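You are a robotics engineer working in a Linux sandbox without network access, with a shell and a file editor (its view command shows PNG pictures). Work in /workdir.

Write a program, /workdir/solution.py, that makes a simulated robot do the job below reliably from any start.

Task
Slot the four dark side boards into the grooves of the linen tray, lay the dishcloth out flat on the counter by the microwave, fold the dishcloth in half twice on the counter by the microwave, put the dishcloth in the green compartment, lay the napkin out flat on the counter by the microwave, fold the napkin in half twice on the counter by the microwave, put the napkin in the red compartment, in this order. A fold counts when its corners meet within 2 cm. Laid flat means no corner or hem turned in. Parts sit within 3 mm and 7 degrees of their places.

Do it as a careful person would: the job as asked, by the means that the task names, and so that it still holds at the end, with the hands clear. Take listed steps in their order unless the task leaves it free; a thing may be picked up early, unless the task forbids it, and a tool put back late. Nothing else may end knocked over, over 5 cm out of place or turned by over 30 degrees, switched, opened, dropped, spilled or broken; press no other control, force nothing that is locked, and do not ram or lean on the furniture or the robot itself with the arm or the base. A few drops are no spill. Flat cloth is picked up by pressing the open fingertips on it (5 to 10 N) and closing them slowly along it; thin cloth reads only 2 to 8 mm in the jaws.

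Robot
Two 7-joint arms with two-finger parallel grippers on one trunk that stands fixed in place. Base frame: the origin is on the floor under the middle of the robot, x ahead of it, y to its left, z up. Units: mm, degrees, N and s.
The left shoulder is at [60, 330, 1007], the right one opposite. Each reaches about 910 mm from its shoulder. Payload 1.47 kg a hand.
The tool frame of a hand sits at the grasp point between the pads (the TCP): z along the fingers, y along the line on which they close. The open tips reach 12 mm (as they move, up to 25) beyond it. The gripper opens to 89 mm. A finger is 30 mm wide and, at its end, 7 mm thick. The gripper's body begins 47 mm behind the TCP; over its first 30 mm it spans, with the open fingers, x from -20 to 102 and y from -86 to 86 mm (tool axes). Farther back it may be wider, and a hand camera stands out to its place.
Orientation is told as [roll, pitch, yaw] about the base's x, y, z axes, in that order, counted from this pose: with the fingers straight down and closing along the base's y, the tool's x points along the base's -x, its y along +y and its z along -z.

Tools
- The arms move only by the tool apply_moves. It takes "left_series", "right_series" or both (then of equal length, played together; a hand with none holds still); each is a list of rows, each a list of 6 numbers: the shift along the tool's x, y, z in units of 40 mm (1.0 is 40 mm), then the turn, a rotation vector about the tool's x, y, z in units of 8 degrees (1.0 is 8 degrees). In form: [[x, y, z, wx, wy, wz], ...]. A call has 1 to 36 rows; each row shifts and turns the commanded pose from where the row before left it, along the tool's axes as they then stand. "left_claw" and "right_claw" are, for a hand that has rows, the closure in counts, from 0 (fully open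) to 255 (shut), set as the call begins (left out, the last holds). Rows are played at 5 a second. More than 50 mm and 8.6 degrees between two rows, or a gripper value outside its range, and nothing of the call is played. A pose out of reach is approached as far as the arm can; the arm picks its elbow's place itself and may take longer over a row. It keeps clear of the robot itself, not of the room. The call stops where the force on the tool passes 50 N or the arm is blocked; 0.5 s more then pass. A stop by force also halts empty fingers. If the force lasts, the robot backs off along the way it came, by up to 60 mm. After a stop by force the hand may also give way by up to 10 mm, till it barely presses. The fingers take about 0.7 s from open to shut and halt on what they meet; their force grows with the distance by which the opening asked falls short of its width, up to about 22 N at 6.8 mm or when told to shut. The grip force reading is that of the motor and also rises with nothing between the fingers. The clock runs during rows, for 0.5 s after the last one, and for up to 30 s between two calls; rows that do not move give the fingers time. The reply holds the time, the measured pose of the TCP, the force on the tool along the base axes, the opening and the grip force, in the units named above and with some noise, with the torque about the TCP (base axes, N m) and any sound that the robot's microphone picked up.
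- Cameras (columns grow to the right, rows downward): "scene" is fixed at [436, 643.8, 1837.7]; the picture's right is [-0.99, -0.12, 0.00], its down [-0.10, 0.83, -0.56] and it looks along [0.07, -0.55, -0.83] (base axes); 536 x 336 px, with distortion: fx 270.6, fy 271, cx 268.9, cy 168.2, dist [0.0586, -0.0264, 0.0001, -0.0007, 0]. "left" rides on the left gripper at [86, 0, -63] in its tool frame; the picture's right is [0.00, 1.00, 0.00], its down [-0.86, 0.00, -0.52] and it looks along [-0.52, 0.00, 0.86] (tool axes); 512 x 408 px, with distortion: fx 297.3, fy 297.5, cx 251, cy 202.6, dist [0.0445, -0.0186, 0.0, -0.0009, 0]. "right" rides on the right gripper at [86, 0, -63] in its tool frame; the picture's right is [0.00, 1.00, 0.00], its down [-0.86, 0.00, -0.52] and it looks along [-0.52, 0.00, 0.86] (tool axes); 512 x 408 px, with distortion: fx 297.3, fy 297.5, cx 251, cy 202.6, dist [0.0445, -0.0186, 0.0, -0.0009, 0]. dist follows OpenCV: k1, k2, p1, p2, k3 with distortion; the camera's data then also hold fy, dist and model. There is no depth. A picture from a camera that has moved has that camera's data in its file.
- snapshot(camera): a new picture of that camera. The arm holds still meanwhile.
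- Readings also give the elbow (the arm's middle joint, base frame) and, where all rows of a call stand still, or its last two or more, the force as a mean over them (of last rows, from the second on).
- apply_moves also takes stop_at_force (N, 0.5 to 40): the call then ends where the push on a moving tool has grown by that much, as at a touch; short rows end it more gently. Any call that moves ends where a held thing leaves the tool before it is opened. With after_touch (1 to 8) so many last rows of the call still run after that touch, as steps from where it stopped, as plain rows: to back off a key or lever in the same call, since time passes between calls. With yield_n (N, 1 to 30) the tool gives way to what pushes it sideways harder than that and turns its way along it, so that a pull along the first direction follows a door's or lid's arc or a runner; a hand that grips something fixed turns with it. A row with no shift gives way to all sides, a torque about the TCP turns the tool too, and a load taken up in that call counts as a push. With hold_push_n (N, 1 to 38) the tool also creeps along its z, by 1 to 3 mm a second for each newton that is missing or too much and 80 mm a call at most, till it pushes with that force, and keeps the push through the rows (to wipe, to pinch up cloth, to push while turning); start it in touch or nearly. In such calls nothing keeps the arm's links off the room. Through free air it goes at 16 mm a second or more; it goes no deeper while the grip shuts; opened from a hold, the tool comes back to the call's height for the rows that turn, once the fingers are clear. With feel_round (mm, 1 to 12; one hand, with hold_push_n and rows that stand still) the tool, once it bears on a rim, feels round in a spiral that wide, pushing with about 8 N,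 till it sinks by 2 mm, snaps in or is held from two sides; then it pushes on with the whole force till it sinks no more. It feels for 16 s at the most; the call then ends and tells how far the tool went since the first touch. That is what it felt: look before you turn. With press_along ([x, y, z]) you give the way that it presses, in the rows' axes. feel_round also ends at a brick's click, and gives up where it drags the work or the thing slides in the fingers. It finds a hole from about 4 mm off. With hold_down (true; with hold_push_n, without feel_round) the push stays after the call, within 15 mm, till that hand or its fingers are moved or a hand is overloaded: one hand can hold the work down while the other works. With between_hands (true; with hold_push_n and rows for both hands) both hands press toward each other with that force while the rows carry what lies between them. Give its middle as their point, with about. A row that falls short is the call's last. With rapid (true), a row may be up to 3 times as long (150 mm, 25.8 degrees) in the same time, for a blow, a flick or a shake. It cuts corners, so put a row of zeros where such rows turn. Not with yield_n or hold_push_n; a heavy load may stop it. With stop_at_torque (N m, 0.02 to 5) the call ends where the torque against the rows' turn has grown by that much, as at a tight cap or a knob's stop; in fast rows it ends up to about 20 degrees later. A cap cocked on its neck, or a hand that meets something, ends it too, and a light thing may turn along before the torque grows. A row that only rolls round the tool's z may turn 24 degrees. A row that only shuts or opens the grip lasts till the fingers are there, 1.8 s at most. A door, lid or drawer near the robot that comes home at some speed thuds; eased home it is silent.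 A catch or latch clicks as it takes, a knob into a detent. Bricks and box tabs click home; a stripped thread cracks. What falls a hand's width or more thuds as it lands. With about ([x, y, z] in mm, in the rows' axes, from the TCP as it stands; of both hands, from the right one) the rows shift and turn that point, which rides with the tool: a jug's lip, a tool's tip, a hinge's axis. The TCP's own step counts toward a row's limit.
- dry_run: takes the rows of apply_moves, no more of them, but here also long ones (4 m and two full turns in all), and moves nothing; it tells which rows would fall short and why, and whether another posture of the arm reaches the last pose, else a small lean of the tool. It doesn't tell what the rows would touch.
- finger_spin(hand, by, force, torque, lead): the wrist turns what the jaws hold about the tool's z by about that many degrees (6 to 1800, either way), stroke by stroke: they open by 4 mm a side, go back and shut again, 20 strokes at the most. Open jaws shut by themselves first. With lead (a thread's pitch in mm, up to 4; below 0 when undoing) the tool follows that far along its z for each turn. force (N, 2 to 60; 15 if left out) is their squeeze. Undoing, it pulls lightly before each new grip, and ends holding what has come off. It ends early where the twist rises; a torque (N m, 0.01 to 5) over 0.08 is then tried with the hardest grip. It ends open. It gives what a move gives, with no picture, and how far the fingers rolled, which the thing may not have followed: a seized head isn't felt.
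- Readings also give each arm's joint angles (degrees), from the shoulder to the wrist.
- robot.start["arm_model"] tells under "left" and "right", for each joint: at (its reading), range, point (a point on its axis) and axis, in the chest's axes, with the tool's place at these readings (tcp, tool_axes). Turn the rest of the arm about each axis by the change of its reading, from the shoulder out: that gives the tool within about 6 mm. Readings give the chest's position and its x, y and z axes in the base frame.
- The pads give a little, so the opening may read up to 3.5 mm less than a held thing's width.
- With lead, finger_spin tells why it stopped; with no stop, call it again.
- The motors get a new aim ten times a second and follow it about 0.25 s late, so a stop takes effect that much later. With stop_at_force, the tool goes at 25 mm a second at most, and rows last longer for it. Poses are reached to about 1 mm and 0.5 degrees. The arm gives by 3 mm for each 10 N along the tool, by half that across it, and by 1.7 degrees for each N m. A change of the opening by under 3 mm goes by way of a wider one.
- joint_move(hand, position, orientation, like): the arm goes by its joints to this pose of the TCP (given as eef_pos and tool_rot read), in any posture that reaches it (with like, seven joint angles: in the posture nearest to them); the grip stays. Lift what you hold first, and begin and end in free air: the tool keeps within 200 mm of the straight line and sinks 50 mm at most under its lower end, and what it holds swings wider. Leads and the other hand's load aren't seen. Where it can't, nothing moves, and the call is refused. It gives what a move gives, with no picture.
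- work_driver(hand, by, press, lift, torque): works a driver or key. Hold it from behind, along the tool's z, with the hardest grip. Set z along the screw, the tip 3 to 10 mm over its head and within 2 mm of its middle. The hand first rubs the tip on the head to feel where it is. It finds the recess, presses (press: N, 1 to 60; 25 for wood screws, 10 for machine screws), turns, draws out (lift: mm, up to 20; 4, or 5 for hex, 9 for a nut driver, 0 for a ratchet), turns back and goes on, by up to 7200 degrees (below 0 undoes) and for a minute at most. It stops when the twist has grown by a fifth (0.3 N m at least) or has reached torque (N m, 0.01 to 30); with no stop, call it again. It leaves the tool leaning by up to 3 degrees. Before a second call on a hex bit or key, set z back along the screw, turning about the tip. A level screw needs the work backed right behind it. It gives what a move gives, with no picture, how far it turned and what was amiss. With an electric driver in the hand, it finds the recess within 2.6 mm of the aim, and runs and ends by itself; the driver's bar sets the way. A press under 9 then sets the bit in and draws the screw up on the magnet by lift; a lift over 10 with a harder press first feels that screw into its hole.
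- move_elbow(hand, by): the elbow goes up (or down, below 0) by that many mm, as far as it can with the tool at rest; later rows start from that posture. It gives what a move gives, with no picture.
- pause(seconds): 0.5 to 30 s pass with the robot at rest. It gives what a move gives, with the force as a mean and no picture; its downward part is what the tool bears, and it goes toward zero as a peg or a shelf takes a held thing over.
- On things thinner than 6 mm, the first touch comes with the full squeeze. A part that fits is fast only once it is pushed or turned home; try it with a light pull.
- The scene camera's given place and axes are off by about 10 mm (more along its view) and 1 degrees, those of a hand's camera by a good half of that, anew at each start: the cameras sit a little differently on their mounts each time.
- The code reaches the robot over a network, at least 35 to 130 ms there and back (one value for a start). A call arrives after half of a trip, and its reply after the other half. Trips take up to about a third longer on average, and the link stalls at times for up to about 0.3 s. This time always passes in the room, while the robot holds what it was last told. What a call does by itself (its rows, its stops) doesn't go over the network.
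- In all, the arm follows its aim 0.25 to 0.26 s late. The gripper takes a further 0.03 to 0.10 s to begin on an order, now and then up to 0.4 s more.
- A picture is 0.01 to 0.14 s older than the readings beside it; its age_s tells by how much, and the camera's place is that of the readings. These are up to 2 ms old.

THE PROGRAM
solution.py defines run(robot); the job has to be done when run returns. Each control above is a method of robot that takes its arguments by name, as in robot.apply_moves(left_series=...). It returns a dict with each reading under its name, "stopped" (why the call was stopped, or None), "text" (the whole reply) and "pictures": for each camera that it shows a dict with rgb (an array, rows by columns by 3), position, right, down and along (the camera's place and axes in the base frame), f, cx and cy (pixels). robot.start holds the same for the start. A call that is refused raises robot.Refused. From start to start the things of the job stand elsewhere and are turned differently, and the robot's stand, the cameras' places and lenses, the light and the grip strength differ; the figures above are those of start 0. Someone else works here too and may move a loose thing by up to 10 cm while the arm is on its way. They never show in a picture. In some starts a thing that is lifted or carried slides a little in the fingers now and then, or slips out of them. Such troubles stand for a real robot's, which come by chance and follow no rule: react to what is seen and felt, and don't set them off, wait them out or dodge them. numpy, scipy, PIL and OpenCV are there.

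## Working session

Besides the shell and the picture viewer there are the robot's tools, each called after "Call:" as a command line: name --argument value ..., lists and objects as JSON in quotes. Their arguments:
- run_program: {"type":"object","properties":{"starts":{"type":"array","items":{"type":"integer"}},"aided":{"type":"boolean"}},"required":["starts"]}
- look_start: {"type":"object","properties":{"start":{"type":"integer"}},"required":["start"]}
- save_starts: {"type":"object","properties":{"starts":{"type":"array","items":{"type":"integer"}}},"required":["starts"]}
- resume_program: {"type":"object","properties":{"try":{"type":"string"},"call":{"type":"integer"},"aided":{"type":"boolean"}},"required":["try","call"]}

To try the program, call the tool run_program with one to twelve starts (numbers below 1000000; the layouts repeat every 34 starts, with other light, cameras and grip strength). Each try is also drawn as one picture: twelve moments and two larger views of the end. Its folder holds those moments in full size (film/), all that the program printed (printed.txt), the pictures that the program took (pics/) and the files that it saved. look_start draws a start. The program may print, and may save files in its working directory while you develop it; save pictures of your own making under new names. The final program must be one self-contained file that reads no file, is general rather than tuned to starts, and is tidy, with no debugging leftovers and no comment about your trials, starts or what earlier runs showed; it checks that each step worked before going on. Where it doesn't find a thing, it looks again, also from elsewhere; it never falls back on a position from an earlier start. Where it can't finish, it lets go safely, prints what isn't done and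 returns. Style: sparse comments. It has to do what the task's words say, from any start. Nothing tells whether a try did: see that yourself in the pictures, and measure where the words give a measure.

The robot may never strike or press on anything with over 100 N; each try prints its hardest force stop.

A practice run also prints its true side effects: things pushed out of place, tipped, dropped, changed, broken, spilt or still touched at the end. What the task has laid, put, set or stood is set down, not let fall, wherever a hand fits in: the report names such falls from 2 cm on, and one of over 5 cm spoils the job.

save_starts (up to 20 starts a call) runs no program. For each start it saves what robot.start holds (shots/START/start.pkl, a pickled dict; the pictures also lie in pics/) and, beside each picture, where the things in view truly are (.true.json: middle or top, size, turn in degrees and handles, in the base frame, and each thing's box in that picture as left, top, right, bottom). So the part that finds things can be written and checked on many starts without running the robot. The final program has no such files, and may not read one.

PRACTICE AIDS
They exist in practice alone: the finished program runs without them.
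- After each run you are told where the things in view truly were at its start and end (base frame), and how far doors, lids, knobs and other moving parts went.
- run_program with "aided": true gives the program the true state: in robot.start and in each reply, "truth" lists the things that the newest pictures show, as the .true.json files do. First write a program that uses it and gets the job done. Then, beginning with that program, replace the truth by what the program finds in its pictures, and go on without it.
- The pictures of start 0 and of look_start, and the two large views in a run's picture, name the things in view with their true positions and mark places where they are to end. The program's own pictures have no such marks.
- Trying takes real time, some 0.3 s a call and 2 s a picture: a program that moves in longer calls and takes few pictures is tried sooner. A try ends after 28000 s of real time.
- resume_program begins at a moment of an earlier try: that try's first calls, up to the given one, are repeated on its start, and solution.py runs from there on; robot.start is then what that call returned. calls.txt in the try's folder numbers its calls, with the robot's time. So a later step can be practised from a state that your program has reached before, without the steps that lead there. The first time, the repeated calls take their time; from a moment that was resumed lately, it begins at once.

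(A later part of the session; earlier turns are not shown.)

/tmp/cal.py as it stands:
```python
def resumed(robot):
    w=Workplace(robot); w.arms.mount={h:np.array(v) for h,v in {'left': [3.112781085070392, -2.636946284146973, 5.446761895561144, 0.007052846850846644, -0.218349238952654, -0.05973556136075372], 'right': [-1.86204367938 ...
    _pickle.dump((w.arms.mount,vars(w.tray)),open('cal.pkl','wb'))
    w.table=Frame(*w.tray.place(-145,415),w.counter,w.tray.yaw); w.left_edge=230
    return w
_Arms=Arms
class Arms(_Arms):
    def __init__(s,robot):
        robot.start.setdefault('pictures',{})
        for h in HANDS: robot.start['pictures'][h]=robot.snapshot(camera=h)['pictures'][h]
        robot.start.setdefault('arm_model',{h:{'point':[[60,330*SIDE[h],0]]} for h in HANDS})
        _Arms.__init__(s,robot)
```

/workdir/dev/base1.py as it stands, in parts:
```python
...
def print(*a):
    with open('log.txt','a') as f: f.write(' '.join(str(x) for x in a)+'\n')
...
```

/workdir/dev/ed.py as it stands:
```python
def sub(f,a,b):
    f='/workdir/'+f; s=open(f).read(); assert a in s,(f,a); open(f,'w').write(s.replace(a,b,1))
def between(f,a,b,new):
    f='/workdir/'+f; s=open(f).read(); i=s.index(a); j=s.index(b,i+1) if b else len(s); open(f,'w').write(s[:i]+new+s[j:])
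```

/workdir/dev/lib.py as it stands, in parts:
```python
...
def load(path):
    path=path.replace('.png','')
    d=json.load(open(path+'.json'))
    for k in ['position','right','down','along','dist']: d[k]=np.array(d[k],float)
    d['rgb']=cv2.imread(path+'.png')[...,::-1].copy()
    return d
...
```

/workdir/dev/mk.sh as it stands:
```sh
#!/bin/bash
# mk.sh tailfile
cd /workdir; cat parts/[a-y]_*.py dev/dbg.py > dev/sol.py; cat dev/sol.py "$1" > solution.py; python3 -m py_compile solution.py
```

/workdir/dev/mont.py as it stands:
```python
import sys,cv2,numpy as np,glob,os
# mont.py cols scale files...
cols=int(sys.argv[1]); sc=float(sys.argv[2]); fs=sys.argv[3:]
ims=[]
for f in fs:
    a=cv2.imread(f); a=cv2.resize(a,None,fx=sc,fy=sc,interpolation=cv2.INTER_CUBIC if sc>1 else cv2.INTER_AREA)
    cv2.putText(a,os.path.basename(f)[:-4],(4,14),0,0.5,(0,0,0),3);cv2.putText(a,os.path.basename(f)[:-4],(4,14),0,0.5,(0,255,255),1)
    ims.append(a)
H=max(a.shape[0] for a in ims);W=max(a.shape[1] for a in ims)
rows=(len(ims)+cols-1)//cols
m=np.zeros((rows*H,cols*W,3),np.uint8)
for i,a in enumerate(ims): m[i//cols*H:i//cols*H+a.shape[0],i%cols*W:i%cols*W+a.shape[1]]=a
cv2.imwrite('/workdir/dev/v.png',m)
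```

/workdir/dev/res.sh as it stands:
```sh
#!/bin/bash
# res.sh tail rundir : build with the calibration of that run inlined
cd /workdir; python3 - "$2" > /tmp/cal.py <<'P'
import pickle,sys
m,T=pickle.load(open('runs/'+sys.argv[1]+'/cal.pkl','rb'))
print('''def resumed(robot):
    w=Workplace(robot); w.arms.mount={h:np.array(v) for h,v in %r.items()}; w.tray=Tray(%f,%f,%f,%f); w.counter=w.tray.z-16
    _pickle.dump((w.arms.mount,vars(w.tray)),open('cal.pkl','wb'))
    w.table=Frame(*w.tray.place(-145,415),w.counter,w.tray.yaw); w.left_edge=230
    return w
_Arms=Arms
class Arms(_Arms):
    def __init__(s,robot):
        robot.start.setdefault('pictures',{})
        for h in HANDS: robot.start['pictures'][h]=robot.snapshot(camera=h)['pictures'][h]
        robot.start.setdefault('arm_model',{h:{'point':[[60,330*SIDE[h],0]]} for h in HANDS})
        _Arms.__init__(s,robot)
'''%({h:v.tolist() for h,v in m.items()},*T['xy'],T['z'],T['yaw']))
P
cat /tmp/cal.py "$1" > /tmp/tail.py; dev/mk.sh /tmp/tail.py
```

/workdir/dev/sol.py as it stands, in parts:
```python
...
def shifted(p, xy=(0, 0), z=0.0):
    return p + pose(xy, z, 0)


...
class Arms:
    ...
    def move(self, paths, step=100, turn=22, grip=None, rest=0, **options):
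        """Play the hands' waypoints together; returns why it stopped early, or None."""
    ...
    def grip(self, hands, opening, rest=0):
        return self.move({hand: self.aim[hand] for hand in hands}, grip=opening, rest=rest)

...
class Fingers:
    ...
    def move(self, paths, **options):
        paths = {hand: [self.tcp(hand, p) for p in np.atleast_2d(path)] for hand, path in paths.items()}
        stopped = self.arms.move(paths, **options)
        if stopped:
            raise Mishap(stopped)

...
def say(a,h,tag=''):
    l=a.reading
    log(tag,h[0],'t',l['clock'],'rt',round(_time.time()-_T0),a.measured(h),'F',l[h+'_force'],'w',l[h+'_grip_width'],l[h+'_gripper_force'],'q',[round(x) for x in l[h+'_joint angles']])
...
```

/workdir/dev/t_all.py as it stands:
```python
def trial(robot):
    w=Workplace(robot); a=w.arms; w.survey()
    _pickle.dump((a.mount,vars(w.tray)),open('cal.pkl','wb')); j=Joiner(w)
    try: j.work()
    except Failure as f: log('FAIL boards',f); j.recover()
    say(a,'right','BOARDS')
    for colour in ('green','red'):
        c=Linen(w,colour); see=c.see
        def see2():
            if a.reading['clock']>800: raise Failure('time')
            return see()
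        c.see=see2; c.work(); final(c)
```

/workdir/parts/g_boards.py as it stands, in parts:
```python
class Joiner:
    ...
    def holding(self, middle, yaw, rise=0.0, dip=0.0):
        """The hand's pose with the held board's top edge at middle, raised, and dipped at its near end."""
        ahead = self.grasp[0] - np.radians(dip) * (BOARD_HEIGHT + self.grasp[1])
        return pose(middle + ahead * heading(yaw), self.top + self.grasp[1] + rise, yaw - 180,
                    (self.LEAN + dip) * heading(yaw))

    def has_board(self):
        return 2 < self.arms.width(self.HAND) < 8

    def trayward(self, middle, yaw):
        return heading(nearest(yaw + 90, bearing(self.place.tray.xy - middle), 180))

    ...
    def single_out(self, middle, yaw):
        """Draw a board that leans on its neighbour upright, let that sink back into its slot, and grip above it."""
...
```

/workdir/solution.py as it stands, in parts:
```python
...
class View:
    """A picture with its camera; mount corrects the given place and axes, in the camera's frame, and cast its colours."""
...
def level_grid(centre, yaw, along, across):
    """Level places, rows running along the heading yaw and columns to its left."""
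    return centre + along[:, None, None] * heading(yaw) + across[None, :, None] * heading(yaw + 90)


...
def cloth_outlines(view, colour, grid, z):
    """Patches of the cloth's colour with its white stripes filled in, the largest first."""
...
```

Call:
resume_program --try "056_start84" --call 36 --aided true

```text
start 84: the program ran to its end; ended at 59 s after 18 calls; force stops 0; side effects: none; picture: runs/071_start84/film.png
truly, at the start (base frame, mm): side board middle [497.0, -388.0, 942.0], turned 0.0 degrees; side board middle [497.0, -422.0, 942.0], turned 0.0 degrees; side board middle [497.0, -456.0, 942.0], turned 0.0 degrees; side board middle [496.0, -490.0, 942.0], turned 0.0 degrees; dishcloth middle [631.0, 150.0, 929.0], its own corners [[591.0, 243.0, 929.0], [699.0, 179.0, 911.0], [693.0, 146.0, 920.0], [516.0, 171.0, 911.0]], 26% lying open; counter by the microwave top [630.0, 250.0, 910.0], turned -90.0 degrees; green compartment top [502.0, -242.0, 926.0], turned -90.0 degrees; napkin middle [775.0, 393.0, 933.0], its own corners [[786.0, 369.0, 911.0], [751.0, 288.0, 913.0], [796.0, 324.0, 911.0], [776.0, 477.0, 911.0]], 20% lying open; red compartment top [502.0, -48.0, 926.0], turned -90.0 degrees; linen tray middle [505.0, -145.0, 933.0], turned -90.0 degrees; slotted rack middle [497.0, -439.0, 918.0], turned -90.0 degrees
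truly, at the end (base frame, mm): side board middle [515.0, -404.0, 945.0], turned 0.0 degrees; side board middle [497.0, -425.0, 942.0], turned 0.0 degrees; side board middle [497.0, -455.0, 942.0], turned 0.0 degrees; side board middle [497.0, -489.0, 942.0], turned 0.0 degrees; dishcloth middle [631.0, 150.0, 929.0], its own corners [[591.0, 243.0, 929.0], [699.0, 179.0, 911.0], [693.0, 146.0, 920.0], [516.0, 171.0, 911.0]], 26% lying open; counter by the microwave top [630.0, 250.0, 910.0], turned -90.0 degrees; green compartment top [502.0, -242.0, 926.0], turned -90.0 degrees; napkin middle [775.0, 393.0, 933.0], its own corners [[786.0, 369.0, 911.0], [751.0, 288.0, 913.0], [796.0, 324.0, 911.0], [776.0, 477.0, 911.0]], 20% lying open; red compartment top [502.0, -48.0, 926.0], turned -90.0 degrees; slotted rack middle [497.0, -438.0, 918.0], turned -90.0 degrees; cheddar strip middle [553.0, -572.0, 920.0], turned 2.0 degrees; cheddar strip middle [457.0, -572.0, 920.0], turned -2.0 degrees; ham strip middle [553.0, -644.0, 921.0], turned 2.0 degrees; ham strip middle [457.0, -644.0, 921.0], turned -2.0 degrees; filling tray middle [505.0, -680.0, 914.0], turned -90.0 degrees; high heat spatula middle [800.0, -455.0, 926.0], turned 177.0 degrees
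```

```bash
cd /workdir && cut -c1-190 runs/071_start84/log.txt | grep -v "^  " | head -14; python3 dev/mont.py 3 0.7 $(ls runs/071_start84/pics/*right.png | tail -n 3)
```

```text
closeup None
closeup [2.2, -2.2]
 line 1691, in run
<run_path>.Failure: time
```

View /workdir/dev/v.png

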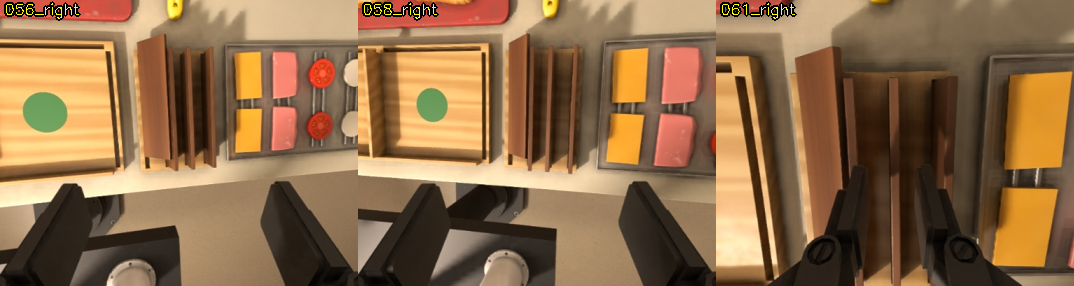

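```bash
cd /workdir && sed -i "s/    j.fit(GROOVES.*/    m=np.array([497.,-423.4]); a.move({'right':[j.holding(m,0,72),j.holding(m,0,36)]},step=[80,30],grip=26,rest=1); ok=j.pick(m,0); say(a,'right','PICK %s'%ok); a.look('right')\n    if ok: j.regrip(GROOVES[0])/" dev/t_r1.py && dev/res.sh dev/t_r1.py 066_start310; grep "^  board" runs/071_start84/log.txt
```

```text
  board 0.96 [498.1, -487.4] 0.00
  board 0.91 [498.1, -454.4] 0.00
  board 0.88 [498.1, -428.4] 0.00
  board 0.97 [498.1, -486.4] 0.00
  board 0.88 [498.1, -452.4] 0.00
```

Call:
resume_program --try "056_start84" --call 36 --aided true

```text
start 84: the program ran to its end; ended at 60 s after 12 calls; force stops 0; side effects: none; picture: runs/072_start84/film.png
truly, at the start (base frame, mm): side board middle [497.0, -388.0, 942.0], turned 0.0 degrees; side board middle [497.0, -422.0, 942.0], turned 0.0 degrees; side board middle [497.0, -456.0, 942.0], turned 0.0 degrees; side board middle [496.0, -490.0, 942.0], turned 0.0 degrees; dishcloth middle [631.0, 150.0, 929.0], its own corners [[591.0, 243.0, 929.0], [699.0, 179.0, 911.0], [693.0, 146.0, 920.0], [516.0, 171.0, 911.0]], 26% lying open; counter by the microwave top [630.0, 250.0, 910.0], turned -90.0 degrees; green compartment top [502.0, -242.0, 926.0], turned -90.0 degrees; napkin middle [775.0, 393.0, 933.0], its own corners [[786.0, 369.0, 911.0], [751.0, 288.0, 913.0], [796.0, 324.0, 911.0], [776.0, 477.0, 911.0]], 20% lying open; red compartment top [502.0, -48.0, 926.0], turned -90.0 degrees; linen tray middle [505.0, -145.0, 933.0], turned -90.0 degrees; slotted rack middle [497.0, -439.0, 918.0], turned -90.0 degrees
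truly, at the end (base frame, mm): side board middle [514.0, -419.0, 948.0], turned 0.0 degrees; side board middle [497.0, -425.0, 953.0], turned 0.0 degrees; side board middle [500.0, -485.0, 942.0], turned 0.0 degrees; side board middle [500.0, -519.0, 942.0], turned 0.0 degrees; dishcloth middle [631.0, 150.0, 929.0], its own corners [[591.0, 243.0, 929.0], [699.0, 179.0, 911.0], [693.0, 146.0, 920.0], [516.0, 171.0, 911.0]], 26% lying open; counter by the microwave top [630.0, 250.0, 910.0], turned -90.0 degrees; green compartment top [502.0, -242.0, 926.0], turned -90.0 degrees; napkin middle [775.0, 393.0, 933.0], its own corners [[786.0, 369.0, 911.0], [751.0, 288.0, 913.0], [796.0, 324.0, 911.0], [776.0, 477.0, 911.0]], 20% lying open; red compartment top [502.0, -48.0, 926.0], turned -90.0 degrees; slotted rack middle [500.0, -471.0, 918.0], turned -90.0 degrees; cheddar strip middle [457.0, -573.0, 920.0], turned -2.0 degrees; cheddar strip middle [553.0, -573.0, 920.0], turned 2.0 degrees; ham strip middle [457.0, -645.0, 921.0], turned -2.0 degrees; ham strip middle [553.0, -645.0, 921.0], turned 2.0 degrees; bread slice middle [712.0, -269.0, 928.0]; filling tray middle [505.0, -681.0, 914.0], turned -90.0 degrees
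```

```bash
cd /workdir && cut -c1-190 runs/072_start84/log.txt | grep -v "^  " | head -14; python3 dev/mont.py 3 0.7 $(ls runs/072_start84/pics/*right.png | tail -n 3)
```

```text
gripped r t 48.90 rt 14 [503.5, -419.8, 984.2, -180.4, 20.0, 0.6] F [-0.8, 2.9, 9.4] w 19.10 27.70 q [45, -29, -54, 137, -28, 44, 9]
pair r t 50.70 rt 18 [502.8, -422.6, 993.8, -180.1, 19.8, -0.1] F [-0.5, 0.5, 0.0] w 11.50 27.70 q [44, -29, -52, 136, -28, 46, 9]
single r t 58.90 rt 27 [503.0, -421.4, 994.9, -180.1, 20.3, -0.3] F [0.1, -0.3, -0.4] w 11.70 27.80 q [44, -30, -52, 136, -29, 46, 9]
PICK False r t 60.10 rt 29 [503.0, -421.4, 996.2, -180.0, 20.3, -0.2] F [-0.4, 0.4, 0.5] w 25.90 0.10 q [44, -30, -52, 136, -29, 46, 9]
```

View /workdir/dev/v.png

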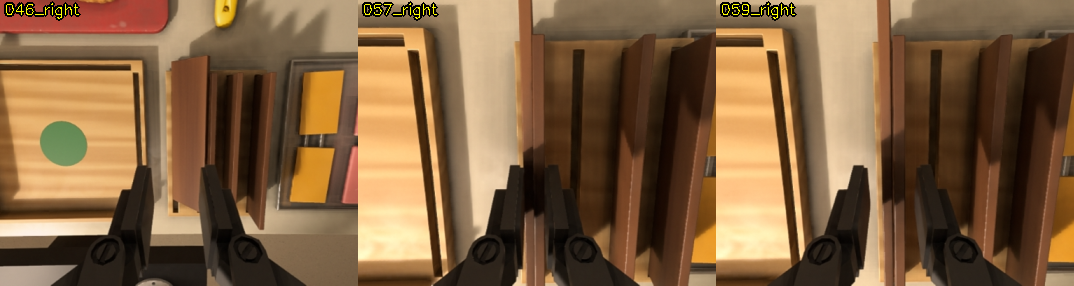

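```bash
cd /workdir && cat > /tmp/e.py <<'P'
import sys; sys.path.insert(0,'/workdir/dev')
from ed import sub,between
G='parts/g_boards.py'
between(G,"    def single_out(","    def pick_flat",'''    def single_out(self, middle, yaw):
        """Draw a board that leans on its neighbour upright, let one of them sink into a slot, and grip above that one."""
        arms, hand = self.arms, self.HAND
        aside = 15 * self.trayward(middle, yaw)
        arms.move({hand: shifted(arms.aim[hand], aside, 15)}, step=5, rest=2)
        say(arms, hand, "pair")  #D
        for rise in (23, 27, 30, 32):
            arms.grip([hand], 17)
            arms.move({hand: self.holding(middle + aside, yaw, rise)}, step=3)
            arms.grip([hand], 0)
            say(arms, hand, "single")  #D
            if self.has_board():
                break

''')
P
python3 /tmp/e.py; dev/res.sh dev/t_r1.py 066_start310
```

```text
(no output)
```

Call:
resume_program --try "056_start84" --call 36 --aided true

```text
start 84: the program ran to its end; ended at 83 s after 25 calls; force stops 0; side effects: ln board1 is still touched; picture: runs/073_start84/film.png
truly, at the start (base frame, mm): side board middle [497.0, -388.0, 942.0], turned 0.0 degrees; side board middle [497.0, -422.0, 942.0], turned 0.0 degrees; side board middle [497.0, -456.0, 942.0], turned 0.0 degrees; side board middle [496.0, -490.0, 942.0], turned 0.0 degrees; dishcloth middle [631.0, 150.0, 929.0], its own corners [[591.0, 243.0, 929.0], [699.0, 179.0, 911.0], [693.0, 146.0, 920.0], [516.0, 171.0, 911.0]], 26% lying open; counter by the microwave top [630.0, 250.0, 910.0], turned -90.0 degrees; green compartment top [502.0, -242.0, 926.0], turned -90.0 degrees; napkin middle [775.0, 393.0, 933.0], its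 own corners [[786.0, 369.0, 911.0], [751.0, 288.0, 913.0], [796.0, 324.0, 911.0], [776.0, 477.0, 911.0]], 20% lying open; red compartment top [502.0, -48.0, 926.0], turned -90.0 degrees; linen tray middle [505.0, -145.0, 933.0], turned -90.0 degrees; slotted rack middle [497.0, -439.0, 918.0], turned -90.0 degrees
truly, at the end (base frame, mm): side board middle [514.0, -400.0, 948.0], turned 1.0 degrees; side board middle [597.0, -243.0, 1014.0], turned 88.0 degrees; side board middle [499.0, -476.0, 942.0], turned 0.0 degrees; side board middle [499.0, -510.0, 942.0], turned 0.0 degrees; dishcloth middle [631.0, 150.0, 929.0], its own corners [[591.0, 243.0, 929.0], [699.0, 179.0, 911.0], [693.0, 146.0, 920.0], [516.0, 171.0, 911.0]], 26% lying open; counter by the microwave top [630.0, 250.0, 910.0], turned -90.0 degrees; green compartment top [502.0, -242.0, 926.0], turned -90.0 degrees; napkin middle [775.0, 393.0, 933.0], its own corners [[786.0, 369.0, 911.0], [751.0, 288.0, 913.0], [796.0, 324.0, 911.0], [776.0, 477.0, 911.0]], 20% lying open; red compartment top [502.0, -48.0, 926.0], turned -90.0 degrees; bread slice middle [712.0, -269.0, 928.0]; linen tray middle [505.0, -145.0, 933.0], turned -90.0 degrees; bread slice middle [710.0, -113.0, 928.0]; plastic board middle [770.0, -190.0, 915.0], turned -90.0 degrees; cheese slice middle [825.0, -265.0, 923.0]; slotted rack middle [499.0, -456.0, 918.0], turned -90.0 degrees; ham slice middle [821.0, -111.0, 923.0]
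```

```bash
cd /workdir && cut -c1-190 runs/073_start84/log.txt | grep -v "^  " | head -14
```

```text
gripped r t 48.90 rt 14 [503.5, -419.8, 984.2, -180.4, 20.0, 0.6] F [-0.8, 2.9, 9.4] w 19.10 27.70 q [45, -29, -54, 137, -28, 44, 9]
pair r t 50.90 rt 18 [502.1, -407.0, 993.1, -180.1, 19.7, -0.0] F [-0.5, 1.1, -1.0] w 11.50 27.70 q [44, -29, -51, 136, -28, 46, 11]
single r t 58.50 rt 28 [503.3, -408.8, 994.8, -180.0, 20.1, -0.0] F [-0.2, 0.9, 0.0] w 11.50 27.90 q [44, -29, -51, 136, -28, 46, 10]
single r t 66.30 rt 39 [503.5, -408.5, 999.5, -180.1, 20.2, 0.1] F [-0.4, 0.8, 0.7] w 11.50 27.70 q [44, -30, -50, 136, -28, 46, 10]
single r t 69.30 rt 43 [503.4, -408.8, 1003.1, -180.0, 20.2, -0.0] F [0.9, 0.9, 1.2] w 6.50 27.20 q [44, -30, -50, 135, -28, 47, 10]
PICK True r t 70.90 rt 45 [503.3, -408.4, 1073.4, -180.1, 20.2, 0.1] F [0.0, -0.3, -0.1] w 6.50 27.10 q [44, -32, -45, 126, -26, 59, 10]
offset [-0.3, 0.1] grasp [6.4, 23.0] inhand [6.4, 2.2]
regripped r t 81.10 rt 61 [599.3, -236.7, 984.8, -92.1, 0.9, 19.9] F [0.3, -0.2, -0.4] w 6.00 27.10 q [120, -36, -102, 101, -18, 66, -68]
```

```bash
cd /workdir && sed -i 's/>800/>740/' dev/t_all.py && dev/mk.sh dev/t_all.py && python3 dev/mock.py 2>&1 | grep -v spread | tail -4; python3 -m pyflakes solution.py | head; cat > /tmp/k4.py <<'P'
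import sys; sys.path.insert(0,'/workdir/dev'); import pickle,numpy as np,sol as S,time
R=[];t=time.time()
for name,k,C,g in pickle.load(open('/tmp/knots.pkl','rb')):
    T=k['tray']; G=S.level_grid(T['xy'],T['yaw'],np.arange(-75.,545),np.arange(-255.,285)); v=S.View(k['picture'],k['mount'],C)
    R.append(S.cloth_outlines(v,k['colour'],G,T['z']+2)[0].darkest)
print(np.sort(R)[:24].round(2),np.median(R),(time.time()-t)/len(R))
P
python3 /tmp/k4.py; sed -n '/def drag/,/return True/p' parts/i_linen.py
```

```text
(-50, -50)
  stowed False
(-50, 50)
  stowed False
[0.42 0.47 0.47 0.48 0.48 0.52 0.55 0.58 0.6  0.61 0.61 0.62 0.62 0.62
 0.63 0.67 0.67 0.71 0.71 0.72 0.72 0.73 0.73 0.74] 0.79972726 0.14831374515996915
    def drag(self, corner, x, y):
        """Draw one corner to its place; toward the free end of the counter there is room to draw it higher and farther."""
        out = unit(x * self.ahead + y * self.left)
        twist = np.clip(nearest(bearing(-out) - bearing(corner.inward), 0), -130, 130)
        beyond, *rises = (20, 130, 110) if x < 0 < y else (0, 55, 25)
        goal = self.spot(x, y) + (beyond - 36) * out
        pinch = self.fingers.easiest([Pinch.of_hem("left", corner.xy, *corner.hems(sense)) for sense in (1, -1)], goal, twist)
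        if not pinch:
            return False
        self.fingers.pinch([pinch], 9)
        start, end = pinch.raised(0), pose(goal, 16, pinch.yaw + twist)
        scale = min(1, np.linalg.norm(goal - pinch.xy) / 220)
        path = [shifted(start + share * (end - start), z=scale * rise) for share, rise in zip((0.2, 0.7), rises)]
        self.fingers.carry({"left": path + [shifted(end, -20 * out, 11 * scale), end]}, 30, 14)
        self.fingers.pat_down(end, heading(bearing(pinch.way) + twist))
        self.laid.append((goal + 36 * out, corner.score))
        return True
python3.13: No module named pyflakes
```

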